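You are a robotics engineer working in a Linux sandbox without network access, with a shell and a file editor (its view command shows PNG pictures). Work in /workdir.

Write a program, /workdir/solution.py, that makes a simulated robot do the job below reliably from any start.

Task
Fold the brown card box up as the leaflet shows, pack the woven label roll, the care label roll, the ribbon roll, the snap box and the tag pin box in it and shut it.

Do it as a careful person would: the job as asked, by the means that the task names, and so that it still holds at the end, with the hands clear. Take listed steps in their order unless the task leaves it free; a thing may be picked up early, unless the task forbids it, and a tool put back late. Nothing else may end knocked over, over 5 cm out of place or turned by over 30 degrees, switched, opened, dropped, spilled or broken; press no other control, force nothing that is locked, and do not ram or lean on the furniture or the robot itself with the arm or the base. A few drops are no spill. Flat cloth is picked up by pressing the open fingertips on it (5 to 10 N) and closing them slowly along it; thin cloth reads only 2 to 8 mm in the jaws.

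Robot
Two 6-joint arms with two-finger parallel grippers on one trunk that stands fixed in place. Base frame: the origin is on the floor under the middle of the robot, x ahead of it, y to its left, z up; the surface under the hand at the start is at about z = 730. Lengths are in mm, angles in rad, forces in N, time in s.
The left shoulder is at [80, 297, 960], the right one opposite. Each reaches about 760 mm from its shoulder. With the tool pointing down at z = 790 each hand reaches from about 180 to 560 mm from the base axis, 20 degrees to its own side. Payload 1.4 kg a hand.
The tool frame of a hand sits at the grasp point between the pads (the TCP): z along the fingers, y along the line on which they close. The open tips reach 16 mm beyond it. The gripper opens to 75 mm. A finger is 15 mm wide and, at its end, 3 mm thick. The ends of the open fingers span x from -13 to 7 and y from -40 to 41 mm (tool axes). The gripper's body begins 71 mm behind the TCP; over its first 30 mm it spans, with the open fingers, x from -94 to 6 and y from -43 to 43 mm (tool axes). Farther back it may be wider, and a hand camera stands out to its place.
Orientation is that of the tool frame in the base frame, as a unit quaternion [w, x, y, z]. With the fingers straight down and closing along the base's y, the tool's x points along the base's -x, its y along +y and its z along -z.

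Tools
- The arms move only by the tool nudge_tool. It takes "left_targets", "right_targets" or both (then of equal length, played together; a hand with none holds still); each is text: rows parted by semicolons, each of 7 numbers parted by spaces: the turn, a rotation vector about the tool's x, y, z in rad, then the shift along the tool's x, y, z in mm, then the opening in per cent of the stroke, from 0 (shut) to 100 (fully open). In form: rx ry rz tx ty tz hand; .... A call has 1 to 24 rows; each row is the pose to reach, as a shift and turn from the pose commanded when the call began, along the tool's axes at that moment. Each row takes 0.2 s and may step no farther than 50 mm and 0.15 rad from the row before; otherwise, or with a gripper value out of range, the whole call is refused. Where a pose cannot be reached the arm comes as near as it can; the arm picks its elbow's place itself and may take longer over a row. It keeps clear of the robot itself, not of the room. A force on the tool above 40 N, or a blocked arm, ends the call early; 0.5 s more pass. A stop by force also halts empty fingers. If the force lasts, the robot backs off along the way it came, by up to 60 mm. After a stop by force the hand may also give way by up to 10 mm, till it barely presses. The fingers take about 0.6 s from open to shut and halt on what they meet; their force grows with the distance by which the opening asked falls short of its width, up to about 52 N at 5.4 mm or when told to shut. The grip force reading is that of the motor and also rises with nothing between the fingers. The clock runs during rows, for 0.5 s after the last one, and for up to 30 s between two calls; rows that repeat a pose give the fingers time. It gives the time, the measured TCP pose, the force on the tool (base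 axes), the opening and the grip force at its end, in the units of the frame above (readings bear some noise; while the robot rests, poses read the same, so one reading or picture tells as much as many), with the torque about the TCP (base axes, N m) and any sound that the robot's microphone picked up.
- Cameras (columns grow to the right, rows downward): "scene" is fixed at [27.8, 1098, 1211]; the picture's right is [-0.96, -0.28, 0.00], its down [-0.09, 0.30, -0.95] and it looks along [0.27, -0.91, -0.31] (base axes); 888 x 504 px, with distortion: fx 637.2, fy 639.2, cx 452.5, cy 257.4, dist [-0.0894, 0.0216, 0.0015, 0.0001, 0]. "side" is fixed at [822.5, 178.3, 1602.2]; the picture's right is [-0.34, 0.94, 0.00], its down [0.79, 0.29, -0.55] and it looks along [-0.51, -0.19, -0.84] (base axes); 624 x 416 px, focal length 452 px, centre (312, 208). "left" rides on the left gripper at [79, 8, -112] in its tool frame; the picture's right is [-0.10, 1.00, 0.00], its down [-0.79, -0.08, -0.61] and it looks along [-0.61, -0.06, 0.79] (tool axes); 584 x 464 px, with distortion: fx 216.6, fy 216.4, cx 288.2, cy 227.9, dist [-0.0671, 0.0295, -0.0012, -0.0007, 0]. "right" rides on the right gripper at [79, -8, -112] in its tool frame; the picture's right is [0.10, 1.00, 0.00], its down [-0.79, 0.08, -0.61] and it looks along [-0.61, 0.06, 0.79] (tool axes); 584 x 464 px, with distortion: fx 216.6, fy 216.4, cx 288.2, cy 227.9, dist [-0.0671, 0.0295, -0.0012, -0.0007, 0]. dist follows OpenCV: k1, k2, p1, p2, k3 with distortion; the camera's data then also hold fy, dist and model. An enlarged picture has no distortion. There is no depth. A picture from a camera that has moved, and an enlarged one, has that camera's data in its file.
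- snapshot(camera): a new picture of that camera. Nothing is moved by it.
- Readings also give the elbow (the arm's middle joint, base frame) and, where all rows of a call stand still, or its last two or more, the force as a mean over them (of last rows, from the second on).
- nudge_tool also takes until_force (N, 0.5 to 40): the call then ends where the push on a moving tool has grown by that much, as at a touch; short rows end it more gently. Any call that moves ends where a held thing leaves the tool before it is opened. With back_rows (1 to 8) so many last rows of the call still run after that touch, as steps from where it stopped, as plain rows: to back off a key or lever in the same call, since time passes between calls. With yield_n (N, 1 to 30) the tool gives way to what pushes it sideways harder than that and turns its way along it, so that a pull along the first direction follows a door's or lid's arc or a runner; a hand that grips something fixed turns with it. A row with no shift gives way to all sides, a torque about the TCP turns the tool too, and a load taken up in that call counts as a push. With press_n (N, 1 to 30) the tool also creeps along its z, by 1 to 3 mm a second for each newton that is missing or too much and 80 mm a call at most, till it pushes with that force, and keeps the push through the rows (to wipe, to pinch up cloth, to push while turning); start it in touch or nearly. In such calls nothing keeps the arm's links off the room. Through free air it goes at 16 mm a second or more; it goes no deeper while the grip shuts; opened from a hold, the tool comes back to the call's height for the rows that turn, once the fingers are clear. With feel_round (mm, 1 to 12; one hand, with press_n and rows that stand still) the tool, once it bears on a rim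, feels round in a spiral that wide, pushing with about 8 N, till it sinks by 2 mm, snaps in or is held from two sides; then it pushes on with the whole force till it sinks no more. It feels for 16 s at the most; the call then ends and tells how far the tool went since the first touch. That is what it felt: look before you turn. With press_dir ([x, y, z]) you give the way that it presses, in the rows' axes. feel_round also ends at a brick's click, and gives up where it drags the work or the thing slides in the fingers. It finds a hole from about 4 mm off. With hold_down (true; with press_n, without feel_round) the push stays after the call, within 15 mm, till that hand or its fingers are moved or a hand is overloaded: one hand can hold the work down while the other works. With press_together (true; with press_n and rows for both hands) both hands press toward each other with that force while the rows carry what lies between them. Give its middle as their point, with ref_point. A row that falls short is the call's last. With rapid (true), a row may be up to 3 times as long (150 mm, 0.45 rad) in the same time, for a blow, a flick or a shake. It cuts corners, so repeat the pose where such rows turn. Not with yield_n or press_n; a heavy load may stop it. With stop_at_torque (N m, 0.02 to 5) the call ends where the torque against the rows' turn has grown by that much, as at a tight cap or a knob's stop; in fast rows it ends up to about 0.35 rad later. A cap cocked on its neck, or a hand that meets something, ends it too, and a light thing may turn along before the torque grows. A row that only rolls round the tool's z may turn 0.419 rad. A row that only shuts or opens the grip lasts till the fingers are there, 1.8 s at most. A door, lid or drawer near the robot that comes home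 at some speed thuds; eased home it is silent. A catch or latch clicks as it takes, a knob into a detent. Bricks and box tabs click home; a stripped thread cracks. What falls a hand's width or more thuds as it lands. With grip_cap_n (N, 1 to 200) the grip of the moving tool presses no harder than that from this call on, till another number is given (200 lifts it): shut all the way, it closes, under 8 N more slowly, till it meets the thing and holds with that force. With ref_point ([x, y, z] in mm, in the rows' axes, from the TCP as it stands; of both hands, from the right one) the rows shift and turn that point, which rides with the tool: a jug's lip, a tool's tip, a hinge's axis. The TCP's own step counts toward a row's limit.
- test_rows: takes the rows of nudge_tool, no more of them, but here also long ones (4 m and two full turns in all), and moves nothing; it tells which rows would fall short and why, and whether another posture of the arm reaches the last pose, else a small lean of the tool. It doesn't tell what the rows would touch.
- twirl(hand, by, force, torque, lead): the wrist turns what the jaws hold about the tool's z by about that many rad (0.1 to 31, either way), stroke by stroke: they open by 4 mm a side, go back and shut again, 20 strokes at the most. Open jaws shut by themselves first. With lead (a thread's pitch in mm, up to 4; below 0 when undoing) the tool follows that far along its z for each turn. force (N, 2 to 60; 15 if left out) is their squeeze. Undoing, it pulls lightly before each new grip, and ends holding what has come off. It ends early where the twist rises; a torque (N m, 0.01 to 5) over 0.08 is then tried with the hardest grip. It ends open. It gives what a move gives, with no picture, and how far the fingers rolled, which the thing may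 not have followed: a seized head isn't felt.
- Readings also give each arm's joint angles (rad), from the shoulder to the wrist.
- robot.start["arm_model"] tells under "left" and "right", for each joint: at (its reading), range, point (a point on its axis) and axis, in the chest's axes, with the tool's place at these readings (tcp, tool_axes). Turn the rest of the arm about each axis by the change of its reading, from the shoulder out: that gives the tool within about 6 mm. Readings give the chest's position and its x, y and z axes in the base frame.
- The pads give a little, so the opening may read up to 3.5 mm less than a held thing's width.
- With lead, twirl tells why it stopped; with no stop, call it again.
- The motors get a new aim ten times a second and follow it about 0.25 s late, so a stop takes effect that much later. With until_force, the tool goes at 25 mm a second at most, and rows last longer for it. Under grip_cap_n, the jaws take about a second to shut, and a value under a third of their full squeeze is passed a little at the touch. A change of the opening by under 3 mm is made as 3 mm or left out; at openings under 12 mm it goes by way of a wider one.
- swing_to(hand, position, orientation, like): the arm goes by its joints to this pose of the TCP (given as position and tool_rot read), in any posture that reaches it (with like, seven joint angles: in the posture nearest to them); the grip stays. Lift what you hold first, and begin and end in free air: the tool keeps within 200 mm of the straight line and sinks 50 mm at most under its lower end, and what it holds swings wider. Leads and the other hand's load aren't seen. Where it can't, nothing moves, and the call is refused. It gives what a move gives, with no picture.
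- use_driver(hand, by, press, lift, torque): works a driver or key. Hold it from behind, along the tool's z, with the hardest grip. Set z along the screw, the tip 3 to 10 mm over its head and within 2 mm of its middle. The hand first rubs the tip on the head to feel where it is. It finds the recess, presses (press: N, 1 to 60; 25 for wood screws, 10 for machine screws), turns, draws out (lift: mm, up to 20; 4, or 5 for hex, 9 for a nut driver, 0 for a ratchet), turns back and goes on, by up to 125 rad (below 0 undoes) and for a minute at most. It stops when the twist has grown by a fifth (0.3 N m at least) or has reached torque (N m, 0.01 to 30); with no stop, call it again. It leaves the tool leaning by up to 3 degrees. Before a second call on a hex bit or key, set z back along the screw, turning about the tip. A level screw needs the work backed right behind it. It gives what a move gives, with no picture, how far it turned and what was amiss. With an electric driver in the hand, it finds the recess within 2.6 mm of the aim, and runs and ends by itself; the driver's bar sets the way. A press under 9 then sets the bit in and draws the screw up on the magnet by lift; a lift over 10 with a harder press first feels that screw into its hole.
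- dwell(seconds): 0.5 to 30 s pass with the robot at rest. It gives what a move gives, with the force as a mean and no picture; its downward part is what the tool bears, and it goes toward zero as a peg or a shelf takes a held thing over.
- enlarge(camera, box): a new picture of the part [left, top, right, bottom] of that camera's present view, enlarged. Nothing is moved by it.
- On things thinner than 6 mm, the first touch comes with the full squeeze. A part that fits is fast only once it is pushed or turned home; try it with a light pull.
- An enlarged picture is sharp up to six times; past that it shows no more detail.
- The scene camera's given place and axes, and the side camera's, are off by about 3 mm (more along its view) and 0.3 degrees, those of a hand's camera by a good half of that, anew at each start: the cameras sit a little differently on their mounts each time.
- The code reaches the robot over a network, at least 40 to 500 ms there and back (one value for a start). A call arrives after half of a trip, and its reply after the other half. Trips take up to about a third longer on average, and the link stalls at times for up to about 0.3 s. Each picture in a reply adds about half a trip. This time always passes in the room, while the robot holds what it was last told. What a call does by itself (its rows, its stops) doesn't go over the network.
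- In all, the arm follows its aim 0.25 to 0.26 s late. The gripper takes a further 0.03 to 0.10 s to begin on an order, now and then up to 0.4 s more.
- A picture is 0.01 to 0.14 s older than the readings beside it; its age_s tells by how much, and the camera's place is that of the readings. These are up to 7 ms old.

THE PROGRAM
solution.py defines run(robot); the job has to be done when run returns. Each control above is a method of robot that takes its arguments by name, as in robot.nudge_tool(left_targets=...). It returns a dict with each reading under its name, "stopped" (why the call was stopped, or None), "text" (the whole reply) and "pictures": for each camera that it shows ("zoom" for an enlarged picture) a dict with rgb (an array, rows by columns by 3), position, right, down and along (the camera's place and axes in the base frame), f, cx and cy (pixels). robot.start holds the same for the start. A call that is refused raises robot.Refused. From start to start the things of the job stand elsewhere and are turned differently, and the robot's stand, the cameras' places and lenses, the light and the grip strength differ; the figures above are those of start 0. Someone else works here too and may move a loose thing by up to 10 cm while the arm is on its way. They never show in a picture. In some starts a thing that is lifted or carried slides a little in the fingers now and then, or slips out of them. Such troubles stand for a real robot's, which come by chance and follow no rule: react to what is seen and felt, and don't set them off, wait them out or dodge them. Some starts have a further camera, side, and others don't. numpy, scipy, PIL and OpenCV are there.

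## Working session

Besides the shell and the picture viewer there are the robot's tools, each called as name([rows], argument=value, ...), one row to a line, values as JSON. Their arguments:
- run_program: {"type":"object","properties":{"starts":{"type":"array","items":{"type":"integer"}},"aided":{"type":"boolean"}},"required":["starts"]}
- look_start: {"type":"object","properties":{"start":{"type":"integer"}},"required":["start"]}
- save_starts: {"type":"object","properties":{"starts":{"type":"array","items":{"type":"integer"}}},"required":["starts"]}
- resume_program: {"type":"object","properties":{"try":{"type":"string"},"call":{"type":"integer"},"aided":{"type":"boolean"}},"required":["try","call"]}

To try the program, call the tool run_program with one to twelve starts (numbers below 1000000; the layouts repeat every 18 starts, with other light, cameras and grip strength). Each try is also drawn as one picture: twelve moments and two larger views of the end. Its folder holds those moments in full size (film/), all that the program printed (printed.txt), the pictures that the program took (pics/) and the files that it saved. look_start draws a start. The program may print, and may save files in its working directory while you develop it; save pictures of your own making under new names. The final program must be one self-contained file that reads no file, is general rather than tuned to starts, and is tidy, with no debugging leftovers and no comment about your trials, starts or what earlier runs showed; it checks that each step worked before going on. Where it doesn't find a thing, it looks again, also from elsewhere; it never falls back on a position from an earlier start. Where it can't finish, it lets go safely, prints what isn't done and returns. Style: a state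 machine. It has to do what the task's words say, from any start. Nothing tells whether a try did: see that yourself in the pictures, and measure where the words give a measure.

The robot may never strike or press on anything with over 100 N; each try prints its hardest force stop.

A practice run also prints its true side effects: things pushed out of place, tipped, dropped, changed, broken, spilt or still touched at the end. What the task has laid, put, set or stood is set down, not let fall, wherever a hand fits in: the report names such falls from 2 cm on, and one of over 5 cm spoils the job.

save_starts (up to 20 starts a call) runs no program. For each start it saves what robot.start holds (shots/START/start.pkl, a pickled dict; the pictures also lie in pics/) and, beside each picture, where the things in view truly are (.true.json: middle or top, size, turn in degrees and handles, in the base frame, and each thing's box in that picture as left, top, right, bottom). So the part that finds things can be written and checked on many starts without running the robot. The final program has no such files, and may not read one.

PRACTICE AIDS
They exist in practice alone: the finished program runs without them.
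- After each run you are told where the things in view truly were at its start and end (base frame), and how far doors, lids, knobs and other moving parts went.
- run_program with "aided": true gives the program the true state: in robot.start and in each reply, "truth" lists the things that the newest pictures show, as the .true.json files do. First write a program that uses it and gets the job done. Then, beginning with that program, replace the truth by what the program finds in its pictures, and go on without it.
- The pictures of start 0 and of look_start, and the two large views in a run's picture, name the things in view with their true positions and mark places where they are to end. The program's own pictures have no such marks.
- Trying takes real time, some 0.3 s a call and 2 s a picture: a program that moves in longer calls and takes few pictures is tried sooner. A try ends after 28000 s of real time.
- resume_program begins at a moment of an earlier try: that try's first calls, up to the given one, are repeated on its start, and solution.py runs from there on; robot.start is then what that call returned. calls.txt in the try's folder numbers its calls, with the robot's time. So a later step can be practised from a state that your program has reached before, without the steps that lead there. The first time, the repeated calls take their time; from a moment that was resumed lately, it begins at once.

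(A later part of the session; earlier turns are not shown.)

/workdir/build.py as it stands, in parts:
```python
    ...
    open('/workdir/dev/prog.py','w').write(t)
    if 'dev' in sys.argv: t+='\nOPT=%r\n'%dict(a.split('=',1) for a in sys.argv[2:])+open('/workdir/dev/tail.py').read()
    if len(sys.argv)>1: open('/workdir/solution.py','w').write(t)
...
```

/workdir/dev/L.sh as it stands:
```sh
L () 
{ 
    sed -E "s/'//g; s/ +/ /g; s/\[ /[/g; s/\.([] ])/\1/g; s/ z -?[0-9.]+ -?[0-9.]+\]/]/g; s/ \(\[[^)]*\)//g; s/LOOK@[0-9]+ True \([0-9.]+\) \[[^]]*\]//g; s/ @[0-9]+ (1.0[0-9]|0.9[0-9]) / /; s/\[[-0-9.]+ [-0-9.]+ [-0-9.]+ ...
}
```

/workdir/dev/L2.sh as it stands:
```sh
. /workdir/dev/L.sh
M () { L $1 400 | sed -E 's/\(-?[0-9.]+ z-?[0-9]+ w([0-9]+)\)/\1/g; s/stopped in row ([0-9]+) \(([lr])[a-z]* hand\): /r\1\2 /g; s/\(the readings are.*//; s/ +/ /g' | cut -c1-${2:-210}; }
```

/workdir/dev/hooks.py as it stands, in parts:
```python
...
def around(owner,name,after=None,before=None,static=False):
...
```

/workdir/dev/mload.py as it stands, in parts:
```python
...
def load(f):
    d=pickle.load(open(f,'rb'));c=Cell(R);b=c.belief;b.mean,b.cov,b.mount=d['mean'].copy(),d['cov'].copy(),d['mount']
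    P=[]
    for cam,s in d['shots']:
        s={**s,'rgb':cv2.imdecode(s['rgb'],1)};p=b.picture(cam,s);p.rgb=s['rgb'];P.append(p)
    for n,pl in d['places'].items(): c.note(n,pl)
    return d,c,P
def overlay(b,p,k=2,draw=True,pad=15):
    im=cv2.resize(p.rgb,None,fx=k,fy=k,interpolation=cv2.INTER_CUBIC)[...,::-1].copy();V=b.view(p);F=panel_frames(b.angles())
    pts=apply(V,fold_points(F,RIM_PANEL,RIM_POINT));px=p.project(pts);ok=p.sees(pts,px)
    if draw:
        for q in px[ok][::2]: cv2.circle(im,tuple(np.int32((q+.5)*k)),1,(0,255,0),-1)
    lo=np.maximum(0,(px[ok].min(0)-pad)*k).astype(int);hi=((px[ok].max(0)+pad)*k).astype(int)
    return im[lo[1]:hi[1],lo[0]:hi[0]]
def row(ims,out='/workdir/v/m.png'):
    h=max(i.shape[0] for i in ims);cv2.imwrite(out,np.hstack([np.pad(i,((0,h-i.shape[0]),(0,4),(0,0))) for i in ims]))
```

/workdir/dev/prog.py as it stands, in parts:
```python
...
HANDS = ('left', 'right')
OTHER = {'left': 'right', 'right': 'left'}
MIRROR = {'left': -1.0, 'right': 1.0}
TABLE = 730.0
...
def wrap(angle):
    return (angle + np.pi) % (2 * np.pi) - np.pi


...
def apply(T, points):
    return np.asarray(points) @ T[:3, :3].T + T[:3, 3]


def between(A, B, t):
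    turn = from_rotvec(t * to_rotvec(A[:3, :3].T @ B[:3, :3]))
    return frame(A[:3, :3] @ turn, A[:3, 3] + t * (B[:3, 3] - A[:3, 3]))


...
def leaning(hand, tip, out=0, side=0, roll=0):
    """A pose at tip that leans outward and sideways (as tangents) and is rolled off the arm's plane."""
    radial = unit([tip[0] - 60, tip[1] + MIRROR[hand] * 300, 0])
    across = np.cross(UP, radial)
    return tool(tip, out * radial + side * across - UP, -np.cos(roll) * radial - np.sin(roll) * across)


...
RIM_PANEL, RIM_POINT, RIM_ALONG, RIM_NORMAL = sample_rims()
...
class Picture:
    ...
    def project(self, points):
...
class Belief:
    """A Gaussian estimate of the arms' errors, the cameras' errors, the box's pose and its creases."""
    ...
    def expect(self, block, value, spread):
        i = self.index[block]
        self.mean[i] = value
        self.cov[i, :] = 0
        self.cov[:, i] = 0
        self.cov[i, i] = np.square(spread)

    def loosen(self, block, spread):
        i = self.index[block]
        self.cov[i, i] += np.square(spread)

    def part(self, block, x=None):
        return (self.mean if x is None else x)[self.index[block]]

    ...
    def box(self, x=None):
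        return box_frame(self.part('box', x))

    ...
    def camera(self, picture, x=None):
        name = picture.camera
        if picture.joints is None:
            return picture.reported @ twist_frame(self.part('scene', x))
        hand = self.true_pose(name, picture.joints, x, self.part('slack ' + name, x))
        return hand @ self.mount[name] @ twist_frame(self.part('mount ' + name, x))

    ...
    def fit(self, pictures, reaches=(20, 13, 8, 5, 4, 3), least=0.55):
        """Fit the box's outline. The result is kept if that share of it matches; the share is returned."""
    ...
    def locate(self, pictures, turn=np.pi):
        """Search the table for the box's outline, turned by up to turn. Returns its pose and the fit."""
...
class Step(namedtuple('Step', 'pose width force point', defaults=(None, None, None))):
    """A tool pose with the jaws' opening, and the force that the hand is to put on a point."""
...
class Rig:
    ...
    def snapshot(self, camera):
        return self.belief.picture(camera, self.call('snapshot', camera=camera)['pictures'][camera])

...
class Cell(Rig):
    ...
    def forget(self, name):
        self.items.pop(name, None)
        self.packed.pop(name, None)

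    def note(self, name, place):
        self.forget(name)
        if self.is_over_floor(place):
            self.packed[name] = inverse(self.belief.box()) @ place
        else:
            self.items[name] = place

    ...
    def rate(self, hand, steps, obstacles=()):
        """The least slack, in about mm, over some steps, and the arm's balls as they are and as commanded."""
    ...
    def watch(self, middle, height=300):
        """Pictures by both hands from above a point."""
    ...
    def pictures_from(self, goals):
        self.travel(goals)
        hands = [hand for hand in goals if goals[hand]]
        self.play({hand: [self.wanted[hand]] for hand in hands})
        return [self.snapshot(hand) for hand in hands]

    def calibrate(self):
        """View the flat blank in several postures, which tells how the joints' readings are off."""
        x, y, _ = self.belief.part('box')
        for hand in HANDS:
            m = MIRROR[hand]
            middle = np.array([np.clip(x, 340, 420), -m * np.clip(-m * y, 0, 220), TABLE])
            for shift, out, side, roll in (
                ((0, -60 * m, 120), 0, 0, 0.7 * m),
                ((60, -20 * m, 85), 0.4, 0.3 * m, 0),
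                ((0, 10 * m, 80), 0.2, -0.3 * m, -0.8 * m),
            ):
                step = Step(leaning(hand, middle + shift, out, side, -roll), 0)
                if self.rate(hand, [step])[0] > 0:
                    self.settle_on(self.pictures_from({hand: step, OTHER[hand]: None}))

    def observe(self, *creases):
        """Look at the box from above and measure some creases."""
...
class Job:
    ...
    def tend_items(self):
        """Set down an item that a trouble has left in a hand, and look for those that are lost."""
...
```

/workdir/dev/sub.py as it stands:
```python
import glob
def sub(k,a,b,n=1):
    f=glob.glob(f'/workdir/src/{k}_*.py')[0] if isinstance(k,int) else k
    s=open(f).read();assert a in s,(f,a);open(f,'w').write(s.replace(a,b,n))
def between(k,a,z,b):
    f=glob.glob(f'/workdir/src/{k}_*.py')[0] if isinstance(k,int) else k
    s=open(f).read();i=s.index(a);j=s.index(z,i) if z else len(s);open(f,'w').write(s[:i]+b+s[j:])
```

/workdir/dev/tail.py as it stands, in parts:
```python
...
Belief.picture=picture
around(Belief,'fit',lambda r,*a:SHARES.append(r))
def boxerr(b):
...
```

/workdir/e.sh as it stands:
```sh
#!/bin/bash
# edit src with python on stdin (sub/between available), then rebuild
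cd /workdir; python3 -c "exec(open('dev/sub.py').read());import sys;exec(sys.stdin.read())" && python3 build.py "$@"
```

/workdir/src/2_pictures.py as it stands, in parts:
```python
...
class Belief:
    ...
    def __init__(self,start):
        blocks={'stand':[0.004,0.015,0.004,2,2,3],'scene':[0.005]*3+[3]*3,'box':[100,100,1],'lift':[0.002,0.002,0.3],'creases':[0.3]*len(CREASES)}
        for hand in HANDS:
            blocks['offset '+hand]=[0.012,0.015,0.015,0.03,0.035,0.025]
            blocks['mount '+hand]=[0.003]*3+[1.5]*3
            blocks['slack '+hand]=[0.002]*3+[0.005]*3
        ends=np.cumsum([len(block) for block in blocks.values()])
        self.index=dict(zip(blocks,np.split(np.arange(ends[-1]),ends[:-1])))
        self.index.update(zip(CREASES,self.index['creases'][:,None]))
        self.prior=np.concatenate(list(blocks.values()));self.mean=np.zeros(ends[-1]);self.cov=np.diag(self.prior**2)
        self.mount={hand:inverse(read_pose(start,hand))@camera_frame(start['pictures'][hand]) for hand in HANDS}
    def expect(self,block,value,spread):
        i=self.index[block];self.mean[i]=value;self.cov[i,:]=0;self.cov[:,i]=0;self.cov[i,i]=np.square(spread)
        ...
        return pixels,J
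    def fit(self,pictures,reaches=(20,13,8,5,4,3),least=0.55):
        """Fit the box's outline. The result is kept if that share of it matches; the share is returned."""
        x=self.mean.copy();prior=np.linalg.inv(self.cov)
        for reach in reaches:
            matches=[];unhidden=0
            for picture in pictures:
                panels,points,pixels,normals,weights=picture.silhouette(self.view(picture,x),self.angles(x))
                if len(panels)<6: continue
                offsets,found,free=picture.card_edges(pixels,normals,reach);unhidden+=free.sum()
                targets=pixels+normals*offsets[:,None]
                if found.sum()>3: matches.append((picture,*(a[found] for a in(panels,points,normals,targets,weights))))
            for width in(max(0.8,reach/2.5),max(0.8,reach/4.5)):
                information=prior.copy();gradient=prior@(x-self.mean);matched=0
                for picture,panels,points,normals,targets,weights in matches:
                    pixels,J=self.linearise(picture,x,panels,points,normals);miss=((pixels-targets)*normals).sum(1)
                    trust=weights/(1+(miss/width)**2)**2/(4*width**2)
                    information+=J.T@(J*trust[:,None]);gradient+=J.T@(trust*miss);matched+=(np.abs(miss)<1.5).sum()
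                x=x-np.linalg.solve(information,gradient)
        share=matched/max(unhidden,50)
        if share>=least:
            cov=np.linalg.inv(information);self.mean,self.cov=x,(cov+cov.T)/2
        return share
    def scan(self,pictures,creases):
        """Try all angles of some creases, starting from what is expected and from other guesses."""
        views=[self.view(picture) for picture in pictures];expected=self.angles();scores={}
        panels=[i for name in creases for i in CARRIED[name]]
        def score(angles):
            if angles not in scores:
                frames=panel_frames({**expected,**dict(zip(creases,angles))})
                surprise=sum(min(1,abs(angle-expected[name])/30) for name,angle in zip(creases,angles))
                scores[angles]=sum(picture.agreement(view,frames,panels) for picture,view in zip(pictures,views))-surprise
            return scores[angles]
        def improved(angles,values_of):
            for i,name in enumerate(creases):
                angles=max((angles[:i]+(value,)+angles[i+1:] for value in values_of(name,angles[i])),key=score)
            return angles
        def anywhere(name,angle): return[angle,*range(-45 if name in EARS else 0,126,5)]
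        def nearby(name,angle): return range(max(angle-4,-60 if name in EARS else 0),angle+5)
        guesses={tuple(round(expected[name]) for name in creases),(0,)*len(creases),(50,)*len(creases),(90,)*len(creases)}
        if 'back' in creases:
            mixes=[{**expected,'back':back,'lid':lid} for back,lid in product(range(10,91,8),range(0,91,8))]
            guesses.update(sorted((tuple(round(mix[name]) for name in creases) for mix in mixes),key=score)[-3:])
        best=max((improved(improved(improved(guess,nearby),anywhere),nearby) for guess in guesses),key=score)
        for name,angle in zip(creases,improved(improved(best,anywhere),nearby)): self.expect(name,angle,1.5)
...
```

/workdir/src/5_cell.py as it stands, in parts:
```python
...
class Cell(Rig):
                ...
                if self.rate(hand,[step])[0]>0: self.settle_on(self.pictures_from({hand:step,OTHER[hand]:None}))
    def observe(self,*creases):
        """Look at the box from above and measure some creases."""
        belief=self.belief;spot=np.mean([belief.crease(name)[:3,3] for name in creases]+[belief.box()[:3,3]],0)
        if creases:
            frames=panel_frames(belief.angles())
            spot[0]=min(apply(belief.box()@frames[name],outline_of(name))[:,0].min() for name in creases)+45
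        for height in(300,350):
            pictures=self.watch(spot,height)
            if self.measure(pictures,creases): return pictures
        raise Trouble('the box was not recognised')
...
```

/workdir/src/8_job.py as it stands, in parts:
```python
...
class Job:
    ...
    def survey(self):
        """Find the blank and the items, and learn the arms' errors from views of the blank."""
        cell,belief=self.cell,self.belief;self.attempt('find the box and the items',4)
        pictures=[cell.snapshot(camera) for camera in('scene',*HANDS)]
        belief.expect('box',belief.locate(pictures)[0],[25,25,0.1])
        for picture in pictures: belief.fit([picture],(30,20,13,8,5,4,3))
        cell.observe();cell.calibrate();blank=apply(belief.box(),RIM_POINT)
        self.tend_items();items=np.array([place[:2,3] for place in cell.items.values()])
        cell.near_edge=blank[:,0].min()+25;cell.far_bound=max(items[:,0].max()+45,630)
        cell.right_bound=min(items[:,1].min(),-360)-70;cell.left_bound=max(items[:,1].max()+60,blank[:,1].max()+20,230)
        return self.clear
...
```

```bash
cd /workdir; . dev/L2.sh; for s in 8; do echo == $s; M runs/079_start$s | grep -v -E "^(> (pick_up|set_down|search)|hold)"; done; echo == 5;  M runs/079_start5 170 | grep -v -E "^(> (pick_up|set_down|search)|hold)" | awk 'NR<62'
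```

```text
== 8
 [0] 392,199,153 
[33]hold tag pin box spot (left,24,4.71) s14
[49]hold care label roll spot (right,31,0.524) s14
[65]hold woven label roll spot (right,16,0.262) s14
[81]> slide_box L s25 ((0,-140),left,0,0.25,9) R s25 ((0,200),right,0.25,0,9) gap41 370,36,181 
> prise right side R s2 (0,0.15,1,0) 75 75 62 45 = False 367,37,181 rs=-0 rfe=1 rbe=1
[106]> slide_box L s25 ((0,-140),left,0,0.25,9) R s25 ((0,200),right,0,0,9) gap196 379,25,184 
> prise right side L s10 (-25,-0.15,-1,0) 75 74 59 44 = False 376,24,184 rs=1 rfe=1 rbe=1/0
[131]> prise right side L s10 (25,-0.15,-1,0) 75 74 60 58 75 59 57 = True
[144]> bend right side 170 R s25 (25,-0.15,1,0.12) L s25 gap39 369,19,186 rs=90 rfe=-40/-41 rbe=-42/-41
[161]> prise left side L s25 (25,-0.15,1,0) 74 74 67 65 75 66 63 = True
[174]> bend left side 170 L s15 (25,-0.15,1,0.12) R s25 gap31 369,24,188 ls=85/84 lfe=-13/-13 lbe=-13/-13
[191]> fold_ear right front ear 140 L s3 (R,0,20.9) R s25 gap57 368,22,188 rs=95 rfe=96/94
[206]> fold_ear left front ear 140 L s24 (R,0.4,13.7) R s25 gap74 STOP@211 r3l the force 
ears: stopped: r3l the force on the tool passed its limit at 40 N 
> withdraw 369,20,188 ls=84/84 lfe=-8/-9
[220]> fold_ear left front ear 140 L s19 (R,0.8,9.51) R s25 gap40 369,22,188 ls=77/77 lfe=77/77
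[235]> fold_ear right back ear 160 R s25 (R,0,26.3) L s25 gap77 368,21,188 rs=83 rfe=96/55 rbe=91/91
[248]> fold_ear left back ear 160 R s25 (R,0.4,19.8) L s25 gap53 369,21,188 ls=74/73 rfe=96 lbe=88/88
[263]> set_panel right side 95 L s25 (0,0,1,0) 372,23,189 rs=91 rfe=96/55
[273]> set_panel left side 95 L s25 (0,0.5,-1,0) 376,19,188 ls=85/85 rfe=96
[283]> lift_front False L s25 (0,0,1,0) R s25 gap43
> lift_front True L s25 (0,0,1,0) R s22 gap35 @308 0.84 376,19,188 rs=91/71 ls=81/79 front=44/44 top=6/10 inner=4/1
[308]> roll_front L s25 (-15,0,1,0) R s20 gap36 = False @334 0.88 375,19,188 rs=90/89 ls=81/84 lfe=77/83 front=53/53 top=50/58 inner=17/10
[334]> roll_front L s25 (-15,0,1,0) R s20 gap35 = False 375,18,188 lfe=77/83 front=52/53 top=50/58 inner=53/46
[360]> roll_front L s25 (0,-0.15,1,0) R s16 gap45 = False 376,17,188 lfe=77/83 front=51/53 top=55/58 inner=55/52
[386]> roll_front L s25 (-15,0.15,1,0) R s20 gap45 @405 heard: click, click = True 378,22,188 ls=90/89 rfe=90 lfe=90/90 front=89/89 top=86/88 inner=93/91
[416]> tow_box L s25 (0,0,-1,0) 398,105,195 
> prise right wing R s25 (0,0,1,0) 75 74 61 59 75 60 58 = True
[442]> bend right wing 170 R s25 (26,-0.15,-1,0.2) L s12 gap51 394,106,195 rw=98/97
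[461]> tow_box L s25 (0,0,-1,0) 383,94,177 
> prise left wing R s25 (-13,0,-1,0) 74 74 58 57 75 57 56 = True
[487]> bend left wing 170 R s25 (-26,0.15,-1,0.12) L s16 gap23 392,89,175 lw=98/98
[504]> prise flap R s25 (0,0,-1,0) 74 74 59 57 SHORT@514 0 75 43 0 = True
[517]> bend flap 125 R s24 (55,0,-1,0.12) L s13 gap31 LOOK@521 True (0.397,1) 387,106,177 flap=53/50
[534]> tow_box L s25 (0,0,-1,0) 382,26,184 
> lift_back R s25 (right wing,-15,-1) L s19 gap32 381,28,183 back=19 lid=0/-0 rw=91/90
[559]> lid False R s25 (0,0,-1,0) L s25 (-20,0,-1,0) gap116 380,26,183 back=43 lid=1/1
[572]hold woven label roll slot (right,0,5.24) s13
pack: the woven label roll has moved
> withdraw 381,26,183 
[583]hold woven label roll slot (right,37,0.262) s14
pack: the woven label roll has moved
> withdraw 381,26,183 
[592]hold woven label roll slot (right,37,0) s14
[615]hold care label roll slot (right,16,0.785) s5
[638]hold ribbon roll slot (left,37,0) s8
[660]hold snap box slot (left,37,0) s-8
[676]hold snap box slot (left,8,4.71) s14
[698]hold tag pin box slot (left,24,4.71) s14
[720]> lid True R s25 (0,0,-1,0) L s-12 (20,0,-1,0) gap73 [741] 384,28,183 back=86/85 lid=77/78 flap=67/88
[747]> lid True R s25 (0,0,-1,0) L s-5 (0,0,-1,0) gap53 [766] 385,35,183 back=86/85 lid=78/78 flap=66/88
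[772]> lid True R s25 (60,0,-1,0) L s-5 (20,0,-1,0) gap59 [791] 384,41,186 back=86/85 lid=78/78 flap=67/88
[797]> lid True R s25 (-30,0,-1,0) L s-4 (20,0,-1,0) gap65 [816] 387,50,184 back=86/85 lid=78/78 flap=66/88
[822]> tow_box L s25 (-30,0,-1,0)
shut: the front wall was missed
> withdraw 388,40,181 flap=66/89
[833]> lid True R s25 (0,0,-1,0) L s-4 (20,0,-1,0) gap55 [852] 390,48,182 back=86/85 lid=78/78 flap=66/89
[858]Not done: could not shut the lid (state shut) The box is not shut Still to pack: nothing.
== 5
 [0] @7 0.58 342,150,172 LOOK@13 True (0.336,0.578) [-4.6 -47.8 6.9] LOOK@16 True (0.424,0.814) [-6.9 -10.2 7.1] LOOK@19 True (0.294,1.01) [-1.2 -1.8 -0.5] 
[33]hold ribbon roll spot (right,37,0.524) s14
clear: the ribbon roll has moved
> withdraw @42 0.59 336,150,170 
[42]hold ribbon roll spot (right,37,0.785) s14
[58]hold snap box spot (right,47,0) s14
[75]hold care label roll spot (right,16,0.524) s14
[91]hold woven label roll spot (right,0,0.262) s14
[107]> slide_box L s24 ((0,-140),left,0,0,9) R s25 ((0,200),right,0,0.25,9) gap54 LOOK@111 False (0.511,0.543,0.504) [8.6 -6.3 5.4]
sides: the box does not look as expected
> withdraw @118 FAIL 0.55 336,150,170 @122 0.62 334,150,170 
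[122]> slide_box L s24 ((0,-140),left,0,0,9) R s25 ((0,200),right,0.25,0.25,9) gap90 LOOK@126 True (0.548,0.57) [-3.4 -3.4 -0.5]
sides: the box has moved
> withdraw @133 0.56 333,149,170 
[133]> slide_box L s25 ((0,-140),left,0,0,9) R s25 ((0,200),right,0,0.25,9) gap54 LOOK@137 False (0.556,0.537,0.54) [6.3 -6.8 4.9]
sides: the box does not look as expected
> withdraw @144 0.56 333,149,170 
[144]> slide_box L s25 ((0,-140),left,0,0,9) R s25 ((0,200),right,0.25,0.25,9) gap92 LOOK@148 True (0.562,0.572) [-3 -3.2 -0.5]
sides: the box has moved
> withdraw @155 0.56 332,149,169 
[155]> slide_box L s23 ((0,-140),left,0.25,0,9) R s25 ((0,200),right,0,0,9) gap46 LOOK@159 False (0.466,0.536,0.481) [5.2 -6.7 4.5]
sides: the box does not look as expected
> withdraw @166 0.56 331,149,169 
[166]> slide_box L s25 ((-55,-140),left,0,0,9) R s25 ((0,200),right,0,0,9) gap64 LOOK@170 True (0.483,0.578) [-3.6 -2 -0.4] @177 0.56 383,30,184 
> prise right side L s25 (25,-0.15,-1,0) LOOK@180 True (0.421,1) [-12.6 8.3 4 ]
sides: the box has moved
> withdraw @186 0.59 384,32,184 rs=11 rfe=9/0 rbe=-3/0
[186]> prise right side L s12 (-25,0,-1,0) LOOK@189 True (0.492,0.967) 
sides: the box has moved
> withdraw @195 0.64 377,31,179 rs=12 rfe=9/0 rbe=-3/0
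[195]> prise right side L s13 (25,-0.15,-1,0) LOOK@198 True (0.196,0.967) 
sides: the box has moved
> withdraw @204 0.64 377,30,179 rs=11 rfe=8/0 rbe=-2/0
[204]> prise right side L s13 (0,-0.15,-1,0) LOOK@207 True (0.231,0.917) 75 74 64 63 74 63 61 = True
[217]> bend right side 170 L s23 (0,0.15,-1,0.12) R s23 gap29 @234 0.65 377,35,181 rs=85 rfe=-13/-15 rbe=-15/-15
[234]> prise left side L s25 (25,-0.15,1,0) 75 75 63 62 75 63 61 = True
[247]> bend left side 170 L s14 (25,-0.15,1,0.12) R s24 gap32 @264 FAIL 0.43 388,37,179 ls=91/84 lfe=1/-12 lbe=-6/-12 @268 0.58 374,37,179 ls=84/84 lfe=-5/-12 lbe=-11/-12
[268]> fold_ear right front ear 140 L s23 (R,0.8,17.3) R s25 gap37 LOOK@271 True (0.465,0.912) @284 0.64 367,42,179 rs=79 rfe=74/72 lfe=-6/-12
[284]> fold_ear left front ear 140 L s25 (R,0.4,18.7) R s25 gap34 LOOK@287 False (0.19,0.403,0.344) [-4.7 -2.2 0 ]
ears: the box does not look as expected
> withdraw @294 0.65 371,37,179 ls=82/84 lfe=-10/-12
[294]> slide_box L s25 ((0,-140),left,0,0.25,9) R s25 ((0,200),right,0,0,9) gap207 LOOK@298 True (0.676,0.672) [-0.4 -7.2 -0.3] @306 0.68 377,32,186 [-1.7 -6.6 2 ]
> fold_ear left front ear 140 L s25 (R,0.4,19.8) R s25 gap60 LOOK@309 True (0.656,0.444,0.65) @321 0.73 377,32,183 ls=76/77 lfe=71/74
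[321]> fold_ear right back ear 160 R s23 (R,0.4,23.5) L s25 gap36 @336 0.71 375,34,184 rs=74 rbe=86/88
[336]> fold_ear right back ear 160 R s25 (R,0.4,14.4) L s25 gap62 @351 0.70 377,33,183 rs=74 rbe=92/94
[351]> fold_ear left back ear 160 R s25 (R,0,21.8) L s25 gap42 @366 0.77 374,33,185 ls=70/74 lbe=89/88
[366]> set_panel right side 95 L s24 (0,-0.25,1,0) @376 0.77 379,35,183 rs=87
[376]> set_panel left side 95 L s15 (0,0.5,-1,0) @386 0.75 383,30,183 ls=81/85
[386]> lift_front False L s25 (0,0,1,0) R s25 gap49
> lift_front True L s25 (0,0,1,0) R s16 gap41 @410 0.66 380,33,182 rs=87/76 ls=79/77 front=45/45 top=2/5 inner=1/1
[410]> roll_front L s25 (-15,0.15,1,0) R s18 gap29 LOOK@413 True (0.407,0.66) = False @436 0.80 383,32,182 rs=86/84 ls=78/85 rfe=74/84 front=51/54 top=47/54 inner=14/2
[436]> roll_front L s25 (-15,-0.15,1,0) R s9 gap36 STOP@445 r3l the held t = False @465 0.71 383,31,182 ls=79/85 rfe=74/84 front=39/55 top=92/58 inner=20/38
[465]> roll_front L s25 (0,-0.15,1,0) R s9 gap32 LOOK@468 True (0.313,0.574) STOP@474 r3l the held t @484 heard: click, click = True 386,31,182 rs=90 ls=90/89 rfe=90 lfe=
[497]> tow_box L s25 (0,0,-1,0) 397,104,194 top=86/80 inner=93/99
> prise right wing R s25 (0,0,1,0) 75 75 61 59 75 60 58 = True
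[523]> bend right wing 170 R s25 (26,-0.15,1,0.2) L s9 gap34 390,100,196 top=86/80 inner=93/98 rw=99/97
[540]> tow_box L s25 (0,0,-1,0) 382,92,176 top=86/81 inner=93/98
> prise left wing R s25 (0,0,-1,0) 75 75 58 56 75 56 55 = True
[566]> bend left wing 170 R s25 (-26,0.15,-1,0.2) L s8 gap30 389,85,174 top=86/81 lw=96/97
[585]> prise flap R s25 (0,0,-1,0) 75 74 57 51 75 50 44 = True
[598]> bend flap 125 R s25 (55,-0.15,-1,0.2) L s25 gap30 377,92,179 flap=38/41
```

```bash
cd /workdir; . dev/L2.sh; M runs/079_start5 150 | awk 'NR>92' | grep -v -E "^(> (pick_up|withdraw))" | tail -22;  sed -n '1,/^class Belief/p' src/2_pictures.py; cat dev/mload.py dev/mtest.py; ls runs/079_start5 runs/079_start5/pics | head -20 | tr '\n' ' '
```

```text
pack: the woven label roll was not found
[946]> search = (woven label roll)
pack: the woven label roll was not found
[971]> search = (woven label roll)
pack: the woven label roll was not found
[996]> search = (woven label roll)
pack: the woven label roll was not found
[1021]> search = (woven label roll)
pack: the woven label roll was not found
[1046]> search = (woven label roll)
pack: the woven label roll was not found
[1071]> search = (woven label roll)
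pack: the woven label roll was not found
[1096]> search = (woven label roll)
pack: the woven label roll was not found
[1121]> search = (woven label roll)
pack: the woven label roll was not found
[1146]> search = (woven label roll)
pack: the woven label roll was not found
[1172]> search = (woven label roll)
pack: the woven label roll was not found
Not done: could not get past pack (state pack) The box is not shut Still to pack: woven label roll, tag pin box.
"§ Pictures"
def sample(image,pixels,outside=0):
    pixels=np.asarray(pixels,np.float32);grid=pixels.reshape(len(pixels),-1,2)
    values=cv2.remap(image,grid[...,0].copy(),grid[...,1].copy(),cv2.INTER_LINEAR,borderValue=outside)
    return values.reshape(pixels.shape[:-1])
def ramp(values,low,high): return np.clip((values-low)/(high-low),0,1)
def camera_frame(shot):
    u,_,v=np.linalg.svd(np.stack([shot['right'],shot['down'],shot['along']],1))
    return frame(u@v,shot['position'])
class Picture:
    """One picture with its lens, its reported camera pose and maps of its colours."""
    def __init__(self,camera,shot):
        self.camera=camera;self.reported=camera_frame(shot);self.joints=None
        self.focal=np.array([shot['f'],shot.get('fy',shot['f'])]);self.centre=np.array([shot['cx'],shot['cy']])
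        self.distortion=shot.get('dist',[0]*5)
        rgb=cv2.GaussianBlur(np.float32(shot['rgb']),(0,0),0.7)+2
        value=rgb.mean(2);self.shape=value.shape;self.light=np.log(value)
        red=np.log(rgb[...,0]/rgb[...,1]);yellow=np.log(rgb[...,1]/rgb[...,2])
        grey=self.grey_point(red,yellow,value);self.red=red-grey[0];self.yellow=yellow-grey[1]
        brown=(self.red*0.165+self.yellow*0.255)/0.0923;off_brown=(self.red*0.255-self.yellow*0.165)/0.304
        self.card=np.float32(ramp(brown,0,1)*np.exp(-(off_brown/0.11)**4)*ramp(brown,2.4,1.9))
        is_card=self.card>0.8;usual=np.median(value[is_card] if is_card.sum()>200 else value)
        dark=np.uint8((value<0.62*usual)&(self.card<0.5))
        dark=cv2.morphologyEx(dark,cv2.MORPH_OPEN,np.ones((5,5),np.uint8))
        self.free=np.float32(1-cv2.dilate(dark,np.ones((7,7),np.uint8)))
    @staticmethod
    def grey_point(red,yellow,value):
        """The colour cast: the commonest nearly grey colour."""
        lit=(value>70)&(value<245)
        counts,reds,yellows=np.histogram2d(red[lit][::3],yellow[lit][::3],bins=50,range=[[-0.25,0.25]]*2)
        i,j=np.unravel_index(cv2.GaussianBlur(counts,(0,0),1.5).argmax(),counts.shape)
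        return float(reds[i]+0.005),float(yellows[j]+0.005)
    def project(self,points):
        depth=np.maximum(points[...,2],1e-3);x=points[...,0]/depth;y=points[...,1]/depth
        k1,k2,p1,p2,k3=self.distortion;r2=np.minimum(x*x+y*y,9);gain=1+r2*(k1+r2*(k2+r2*k3))
        u=x*gain+2*p1*x*y+p2*(r2+2*x*x);v=y*gain+p1*(r2+2*y*y)+2*p2*x*y
        return np.stack([u,v],-1)*self.focal+self.centre
    def sees(self,points,pixels):
        ahead=(points[...,2]>20)&(np.hypot(points[...,0],points[...,1])<2.3*points[...,2])
        return ahead&(pixels>3).all(-1)&(pixels<np.array(self.shape[::-1])-4).all(-1)
    def plan_view(self,camera,corner,shape,step,z):
        """Where a level grid falls in the picture (rows along y, columns along x), and what is in view."""
        x,y=np.meshgrid(corner[0]+step*np.arange(shape[1]),corner[1]+step*np.arange(shape[0]))
        points=apply(inverse(camera),np.stack([x,y,np.full(x.shape,z)],-1));pixels=self.project(points)
        seen=self.sees(points,pixels);pixels[~seen]=-9
        return pixels,seen
    def fill(self,mask,corners,value=1):
        """Paint a polygon that is given in the camera's frame."""
        kept=[]
        for a,b in zip(corners,np.roll(corners,-1,0)):
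            if a[2]>=15: kept.append(a)
            if (a[2]>=15)!=(b[2]>=15): kept.append(a+(b-a)*(15-a[2])/(b[2]-a[2]))
        if len(kept)<3: return
        edge=np.linspace(kept,np.roll(kept,-1,0),10,endpoint=False,axis=1).reshape(-1,3)
        pixels=np.clip(self.project(edge),-4000,4000)
        cv2.fillPoly(mask,[np.int32((pixels*8).round())],value,shift=3)
    def box_mask(self,view,frames,sides=(-HALF_CARD,HALF_CARD)):
        mask=np.zeros(self.shape,np.uint8)
        for name,z in product(NAMES,sides): self.fill(mask,apply(view@frames[name],outline_of(name,z)))
        return np.float32(mask)
    def rims(self,view,frames):
        """The rims of all panels as seen: point on the blank, pixel, outward normal, weight, in view."""
        def seen_at(points): return apply(view,fold_points(frames,RIM_PANEL,points))
        middle=seen_at(RIM_POINT);pixels=self.project(middle)
        along=self.project(seen_at(RIM_POINT+RIM_ALONG))-pixels;scale=np.linalg.norm(along,axis=1)+1e-9
        normals=np.c_[along[:,1],-along[:,0]]/scale[:,None]
        def outward(offset): return np.where(((self.project(seen_at(RIM_POINT+offset))-pixels)*normals).sum(1)<0,-1,1)
        normals*=outward(RIM_NORMAL)[:,None]
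        points=RIM_POINT+np.outer(outward(HALF_CARD*UP),HALF_CARD*UP);pixels=self.project(seen_at(points))
        return points,pixels,normals,np.clip(scale*1.25,0.2,1),self.sees(middle,pixels)
    def silhouette(self,view,angles):
        """Those rim points that stand out against the background."""
        frames=panel_frames(angles);points,pixels,normals,weights,seen=self.rims(view,frames)
        beyond=pixels[:,None]+normals[:,None]*np.array([[2.5],[4],[6]])
        seen&=sample(self.box_mask(view,frames),beyond).max(1)<0.3
        return RIM_PANEL[seen],points[seen],pixels[seen],normals[seen],weights[seen]
    @cached_property
    def evidence(self):
        """For each pixel: how much it speaks for card, and the slope of its brightness along x and y."""
        slopes=[cv2.Sobel(self.light,-1,*order,scale=1/8)*self.free for order in((1,0),(0,1))]
        return np.float32((2*self.card-1)*self.free),*slopes
    def agreement(self,view,frames,panels):
        """How well the box's outline fits the card, and the rims of some panels lie on edges."""
        card,across,down=self.evidence;area=cv2.sumElems(card*self.box_mask(view,frames,sides=(0,)))[0]
        chosen=np.isin(RIM_PANEL,panels);index=RIM_PANEL[chosen];points=fold_points(frames,index,RIM_POINT[chosen])
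        seen=apply(view,points);pixels=self.project(seen)
        along=self.project(apply(view,fold_points(frames,index,(RIM_POINT+RIM_ALONG)[chosen])))-pixels
        scale=np.linalg.norm(along,axis=1)+1e-9;normals=np.c_[along[:,1],-along[:,0]]/scale[:,None]
        beside=pixels[:,None]+normals[:,None]*np.array([[-1.2],[0],[1.2]])
        slope=np.abs(sample(across,beside)*normals[:,:1]+sample(down,beside)*normals[:,1:]).mean(1)
        visible=self.sees(seen,pixels)&~is_hidden(frames,inverse(view)[:3,3],points)&(sample(self.free,pixels)>0.9)
        return area/40+((np.tanh(slope/0.09)-0.3)*np.minimum(scale,1))[visible].sum()
    def card_edges(self,pixels,normals,reach):
        """Search along the normals for the end of the card: offsets, which were found, which are unhidden."""
        n=8;offsets=np.arange(-reach-n/2,reach+n/2+0.01,0.5);lines=pixels[:,None]+normals[:,None]*offsets[:,None]
        half=np.linspace(0.4,1,n);kernel=np.float32([[*half,0,*-half[::-1]]])/np.float32(half.sum())
        free=cv2.erode(sample(self.free,lines),np.ones((1,2*n+1),np.uint8))[:,n:-n]>0.9
        drop=cv2.filter2D(sample(self.card,lines),-1,kernel)[:,n:-n]*free;offsets=offsets[n:-n]
        best=(drop*(1-0.3*(offsets/reach)**2)).argmax(1);inner=np.clip(best,1,len(offsets)-2);rows=np.arange(len(best))
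        before,peak,after=(drop[rows,inner+i] for i in(-1,0,1))
        shift=np.clip(0.5*(before-after)/np.minimum(before-2*peak+after,-1e-6),-1,1)
        return offsets[inner]+0.5*shift,(peak>0.4)&(best==inner),free[:,len(offsets)//2]
"§ The estimate of the box and of the robot's own errors"
class Belief:
import pickle,glob,sys,os,time
sys.path.insert(0,'/workdir/dev')
from prog import *
import prog
AB=lambda n:''.join(w[0] for w in n.split()) if ' ' in n else n
START=pickle.load(open('/workdir/shots/0/start.pkl','rb'))
class R: start=START
def load(f):
    d=pickle.load(open(f,'rb'));c=Cell(R);b=c.belief;b.mean,b.cov,b.mount=d['mean'].copy(),d['cov'].copy(),d['mount']
    P=[]
    for cam,s in d['shots']:
        s={**s,'rgb':cv2.imdecode(s['rgb'],1)};p=b.picture(cam,s);p.rgb=s['rgb'];P.append(p)
    for n,pl in d['places'].items(): c.note(n,pl)
    return d,c,P
def overlay(b,p,k=2,draw=True,pad=15):
    im=cv2.resize(p.rgb,None,fx=k,fy=k,interpolation=cv2.INTER_CUBIC)[...,::-1].copy();V=b.view(p);F=panel_frames(b.angles())
    pts=apply(V,fold_points(F,RIM_PANEL,RIM_POINT));px=p.project(pts);ok=p.sees(pts,px)
    if draw:
        for q in px[ok][::2]: cv2.circle(im,tuple(np.int32((q+.5)*k)),1,(0,255,0),-1)
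    lo=np.maximum(0,(px[ok].min(0)-pad)*k).astype(int);hi=((px[ok].max(0)+pad)*k).astype(int)
    return im[lo[1]:hi[1],lo[0]:hi[0]]
def row(ims,out='/workdir/v/m.png'):
    h=max(i.shape[0] for i in ims);cv2.imwrite(out,np.hstack([np.pad(i,((0,h-i.shape[0]),(0,4),(0,0))) for i in ims]))
"""mtest.py glob [tol]: run Cell.measure on dumps, report errors"""
from mload import *
from multiprocessing import Pool
cv2.setNumThreads(1)
def one(f):
    d,c,P=load(f);b=c.belief;t=d['truth'];cr=d['creases']
    if not any(k in t for k in cr): return None
    for k in CREASES:
        if k in t and k not in cr and 'keep' not in sys.argv: b.expect(k,t[k],2)
    e=b.angles();t0=time.process_time();r=c.measure(P,cr);A=b.angles()
    return f,r,[(k,e[k],A[k],t[k]) for k in cr if k in t],time.process_time()-t0
if __name__=='__main__':
    tol=float(sys.argv[2]);E={};T=[]
    for x in Pool(2).map(one,sorted(f for g in sys.argv[1].split(',') for f in glob.glob('/workdir/runs/'+g+'/m*.pkl'))):
        if not x: continue
        f,r,L,t=x;T.append(t)
        for k,e,a,tr in L: E.setdefault(k.split()[-1],[]).append(a-tr)
        if not r or any(abs(a-tr)>tol for k,e,a,tr in L): print(f[14:-4],r,*['%s %.0f>%.0f/%.0f'%(AB(k),e,a,tr) for k,e,a,tr in L])
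    print({k:'n%d med%.1f mad%.1f'%(len(v),np.median(v),np.median(np.abs(v-np.median(v)))) for k,v in E.items()},'time %.1f max %.1f'%(np.mean(T),max(T)))
runs/079_start5: calls.txt film film.png i0029.pkl i0033.pkl i0036.pkl i0045.pkl i0047.pkl i0062.pkl i0064.pkl i0078.pkl i0080.pkl i0094.pkl i0096.pkl i0668.pkl i0670.pkl i0682.pkl i0691.pkl i0702.pkl 
```

```bash
cd /workdir/dev; ls ../runs/079_start5/m0[01]*.pkl ../runs/079_start2/l00*.pkl | xargs -n1 basename | tr '\n' ' '; cat > /tmp/a.py <<'EOF'
from mload import *
rows=[]
for f in ['../runs/079_start5/m0177.pkl','../runs/079_start2/l0047.pkl']:
    d,c,P=load(f)
    for p in P:
        print(p.camera,p.rgb.reshape(-1,3).mean(0),p.card.mean())
        rows.append(np.vstack([p.rgb[...,::-1],np.repeat(np.uint8(255*p.card*p.free+60*(1-p.free))[...,None],3,2)]))
cv2.imwrite('/workdir/v/m.png',cv2.resize(np.hstack(rows),None,fx=.75,fy=.75,interpolation=cv2.INTER_AREA))
EOF
PYTHONPATH=. python3 /tmp/a.py
```

```text
l0022.pkl l0025.pkl l0047.pkl l0069.pkl m0007.pkl m0042.pkl m0118.pkl m0122.pkl m0133.pkl m0144.pkl m0155.pkl m0166.pkl m0177.pkl m0186.pkl m0195.pkl Traceback (most recent call last):
  File "/tmp/a.py", line 1, in <module>
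    from mload import *
  File "/workdir/dev/mload.py", line 3, in <module>
    from prog import *
  File "/workdir/dev/prog.py", line 14, in <module>
    import cv2
ModuleNotFoundError: No module named 'cv2'
```

View /workdir/v/m.png

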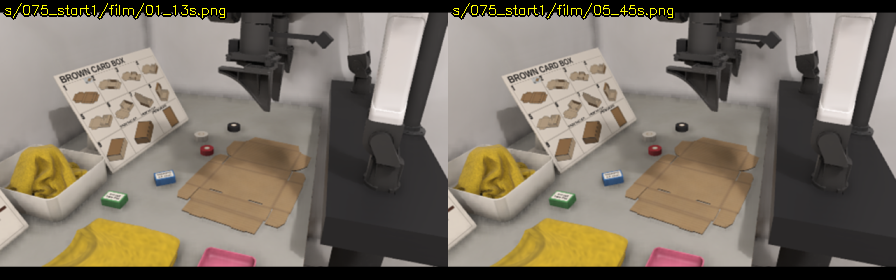

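```bash
cd /workdir/dev; python3 - < /tmp/a.py
```

```text
left [135.47465089 121.16480426 103.25714454] 0.2786048
right [139.85509787 130.30875428 114.98220138] 0.28033516
right [87.22913099 91.18297561 84.6351854 ] 0.0063668396
```

View /workdir/v/m.png

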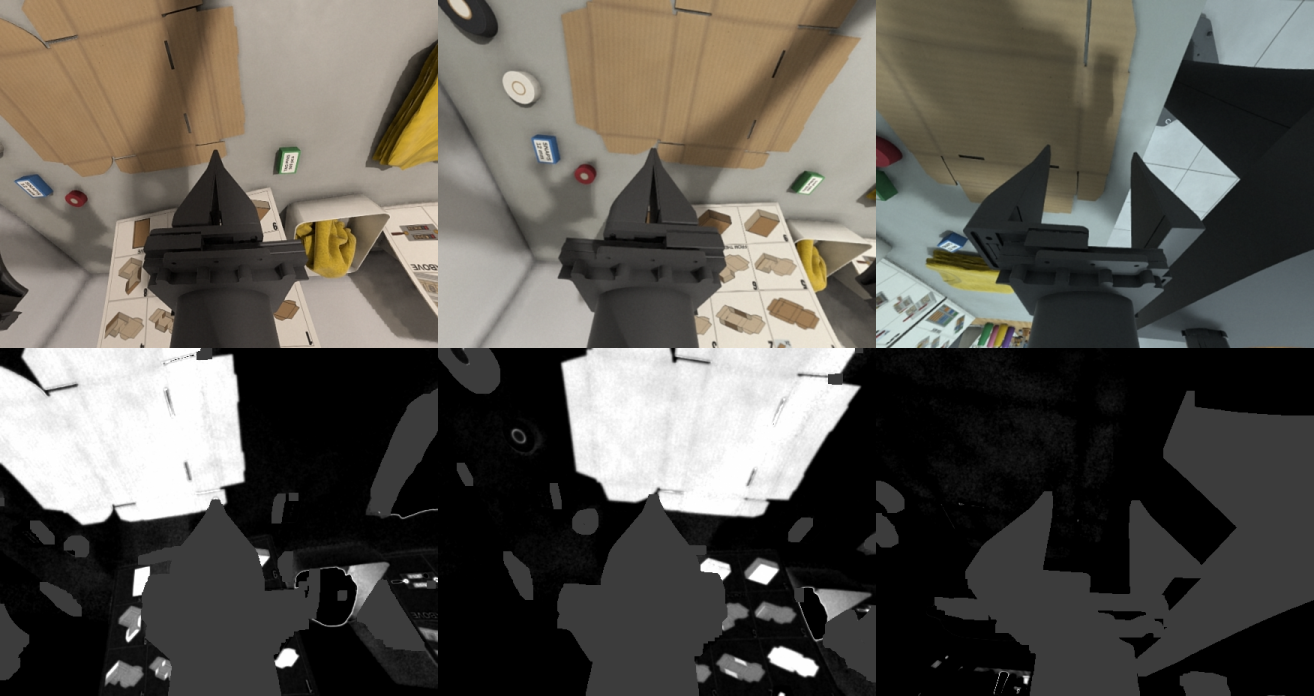

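```bash
cd /workdir/dev; ls ../shots | tr '\n' ' '; cat > /tmp/a.py <<'EOF'
from mload import *
np.set_printoptions(precision=3,suppress=True,linewidth=150)
d,c,P=load('../runs/079_start5/m0007.pkl');b=c.belief
for k in('stand','offset left','offset right','box'): print(k,b.part(k),np.sqrt(np.diag(b.cov))[b.index[k]])
print(d['truth'].get('box'))
ims=[overlay(b,p,1) for p in P]
d,c,P=load('../runs/079_start5/m0177.pkl');b=c.belief
for k in('stand','offset left','offset right','box'): print(k,b.part(k),np.sqrt(np.diag(b.cov))[b.index[k]])
for cam in('scene','left','right'):
    f=sorted(glob.glob('../runs/079_start5/pics/*_%s.png'%cam))[:1];print(f)
    if f: ims.append(cv2.resize(cv2.imread(f[0]),None,fx=.6,fy=.6))
row(ims)
EOF
python3 - < /tmp/a.py
```

```text
0 1 10 11 12 13 14 15 16 17 2 3 4 5 6 7 8 9 stand [-0.001  0.002  0.001  0.791 -0.084  1.264] [0.004 0.013 0.004 1.951 1.929 2.763]
offset left [0. 0. 0. 0. 0. 0.] [0.012 0.015 0.015 0.03  0.035 0.025]
offset right [-0.004  0.003 -0.001  0.033  0.029 -0.02 ] [0.009 0.011 0.013 0.015 0.012 0.014]
box [327.87  154.594   2.885] [3.712 3.41  0.005]
[327.   156.     2.88]
stand [-0.    -0.01   0.002  2.462  0.421  0.551] [0.004 0.007 0.004 1.757 1.727 2.049]
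offset left [ 0.013 -0.005  0.002  0.02   0.001 -0.047] [0.007 0.01  0.011 0.009 0.005 0.009]
offset right [-0.007  0.009 -0.007  0.058  0.015 -0.015] [0.006 0.008 0.01  0.008 0.006 0.008]
box [380.     25.      3.211] [7.   7.   0.05]
['../runs/079_start5/pics/000_scene.png']
['../runs/079_start5/pics/000_left.png']
['../runs/079_start5/pics/000_right.png']
```

View /workdir/v/m.png

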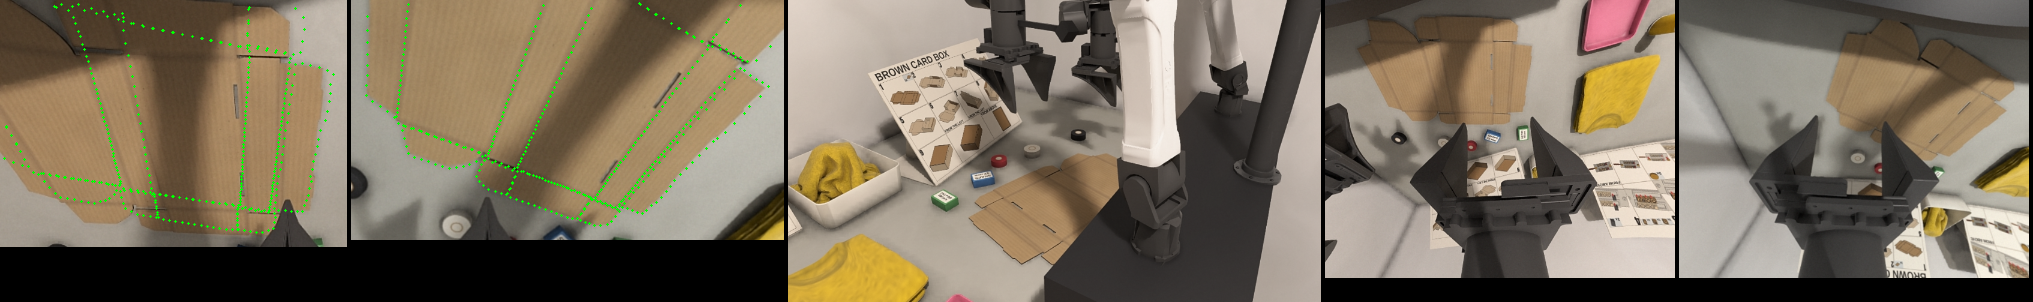

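```bash
cd /workdir; ./e.sh dev <<'EOF'
between(2,'        """The colour cast: the commonest','    def project(self,points):','''        """The colour cast: the nearly grey colour that is commonest, counted together with its card brown."""
        lit=(value>45)&(value<245)
        counts,reds,yellows=np.histogram2d(red[lit][::3],yellow[lit][::3],bins=100,range=[[-0.3,0.7]]*2)
        score=cv2.GaussianBlur(counts,(0,0),1.5)[:60,:60]*14+cv2.boxFilter(counts,-1,(17,17),normalize=False)[17:77,26:86]
        i,j=np.unravel_index(score.argmax(),score.shape)
        return float(reds[i]+0.005),float(yellows[j]+0.005)
''')
sub(2,"def fit(self,pictures,reaches=(20,13,8,5,4,3),least=0.55):","def fit(self,pictures,reaches=(20,13,8,5,4,3),least=0.55,guess=None):")
sub(2,"x=self.mean.copy();prior=np.linalg.inv(self.cov)\n","x=self.mean.copy();prior=np.linalg.inv(self.cov)\n        if guess is not None: x[self.index['box']]=guess\n")
sub(2,"    def scan(self,pictures,creases):",'''    def align(self,picture):
        """Fit a picture of the flat blank by a camera that may be far from where it is thought to be."""
        guesses=(self.locate([picture],0.25)[0],None)
        return any(self.fit([picture],(30,20,13,8,5,4,3,3),0.8,guess)>=0.8 for guess in guesses)
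    def scan(self,pictures,creases):''')
between(5,"    def calibrate(self):","    def observe(self,*creases):",'''    def calibrate(self):
        """View the flat blank in several postures, which tells how the joints' readings are off."""
        belief=self.belief;x,y,_=belief.part('box');fitted=Counter()
        def learn(pictures):
            belief.loosen('box',[1,1,0.005]);fitted.update(picture.camera for picture in pictures if belief.align(picture))
        learn(self.watch([x,y]))
        for hand in HANDS:
            m=MIRROR[hand];middle=np.array([np.clip(x,340,420),-m*np.clip(-m*y,0,220),TABLE])
            for shift,out,side,roll in(((0,-60*m,120),0,0,0.7*m),((60,-20*m,85),0.4,0.3*m,0),((0,10*m,80),0.2,-0.3*m,-0.8*m)):
                step=Step(leaning(hand,middle+shift,out,side,-roll),0)
                if self.rate(hand,[step])[0]>0: learn(self.pictures_from({hand:step,OTHER[hand]:None}))
        return all(fitted[hand]>=2 for hand in HANDS)
''')
between(8,"        pictures=[cell.snapshot(camera) for camera in('scene',*HANDS)]","        self.tend_items();items=","""        pictures=[cell.snapshot(camera) for camera in('scene',*HANDS)]
        belief.forget();belief.expect('box',belief.locate(pictures)[0],[25,25,0.1])
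        for picture in pictures: belief.align(picture)
        if not cell.calibrate(): return self.survey
        blank=apply(belief.box(),RIM_POINT)
""")
sub(2,"self.prior=np.concatenate(list(blocks.values()));self.mean=np.zeros(ends[-1]);self.cov=np.diag(self.prior**2)","self.prior=np.concatenate(list(blocks.values()));self.forget()")
sub(2,"    def expect(self,block,value,spread):","    def forget(self): self.mean=np.zeros(len(self.prior));self.cov=np.diag(self.prior**2)\n    def expect(self,block,value,spread):")
sub('dev/tail.py',"around(Belief,'fit',","around(Belief,'align',lambda r,b,p:note(p.camera[0]+'%.2f'%SHARES[-1]))\naround(Belief,'fit',")
EOF
cd dev; cat > first.py <<'EOF'
"""first.py starts: the first fit on saved start pictures"""
from mload import *
import json
from multiprocessing import Pool
cv2.setNumThreads(1)
def one(n):
    s=pickle.load(open(f'/workdir/shots/{n}/start.pkl','rb'));b=Belief(s)
    t=[t for f in glob.glob(f'/workdir/shots/{n}/pics/*.true.json') for t in json.load(open(f))['things'] if t['name']=='brown card box'][0]
    P=[b.picture(c,s['pictures'][c]) for c in('scene','left','right')]
    b.expect('box',b.locate(P)[0],[25,25,0.1]);R=[b.align(p) for p in P];e=b.part('box')-[*t['centre'][:2],np.radians(t['yaw'])]
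    return '%s:%s(%.0f,%.0f,%.0f)'%(n,''.join('slr'[i] if r else'-' for i,r in enumerate(R)),e[0],e[1],np.degrees(wrap(e[2])))
if __name__=='__main__': print(*Pool(2).map(one,sys.argv[1:]))
EOF
time python3 first.py $(seq 0 17)
cat > /tmp/a.py <<'EOF'
from mload import *
np.set_printoptions(precision=3,suppress=True,linewidth=150)
d,c,P=load('../runs/079_start5/m0007.pkl');b=c.belief
print([b.align(p) for p in P],b.part('box'),b.part('offset left'))
d,c,P=load('../runs/079_start2/l0047.pkl');print(P[0].card.mean(),c.belief.fit(P))
EOF
python3 - < /tmp/a.py
```

```text
3311 lines; long: [1057, 1185, 2617, 2908]
0:---(302,44,178) 1:---(120,-396,82) 2:---(-3,-16,1) 3:---(214,-167,-111) 4:---(85,-224,-125) 5:---(-19,-196,110) 6:---(30,96,0) 7:---(140,-356,34) 8:---(135,-285,60) 9:---(-73,118,131) 10:---(2,-28,21) 11:---(245,-439,-127) 12:---(-19,-195,75) 13:---(338,338,-104) 14:---(-30,-23,-167) 15:---(13,117,-17) 16:---(152,153,19) 17:---(41,-209,178)
[False, False] [327.87  154.594   2.885] [0. 0. 0. 0. 0. 0.]
0.3070276 1.0
real	0m12.984s
user	0m24.566s
sys	0m0.373s
```

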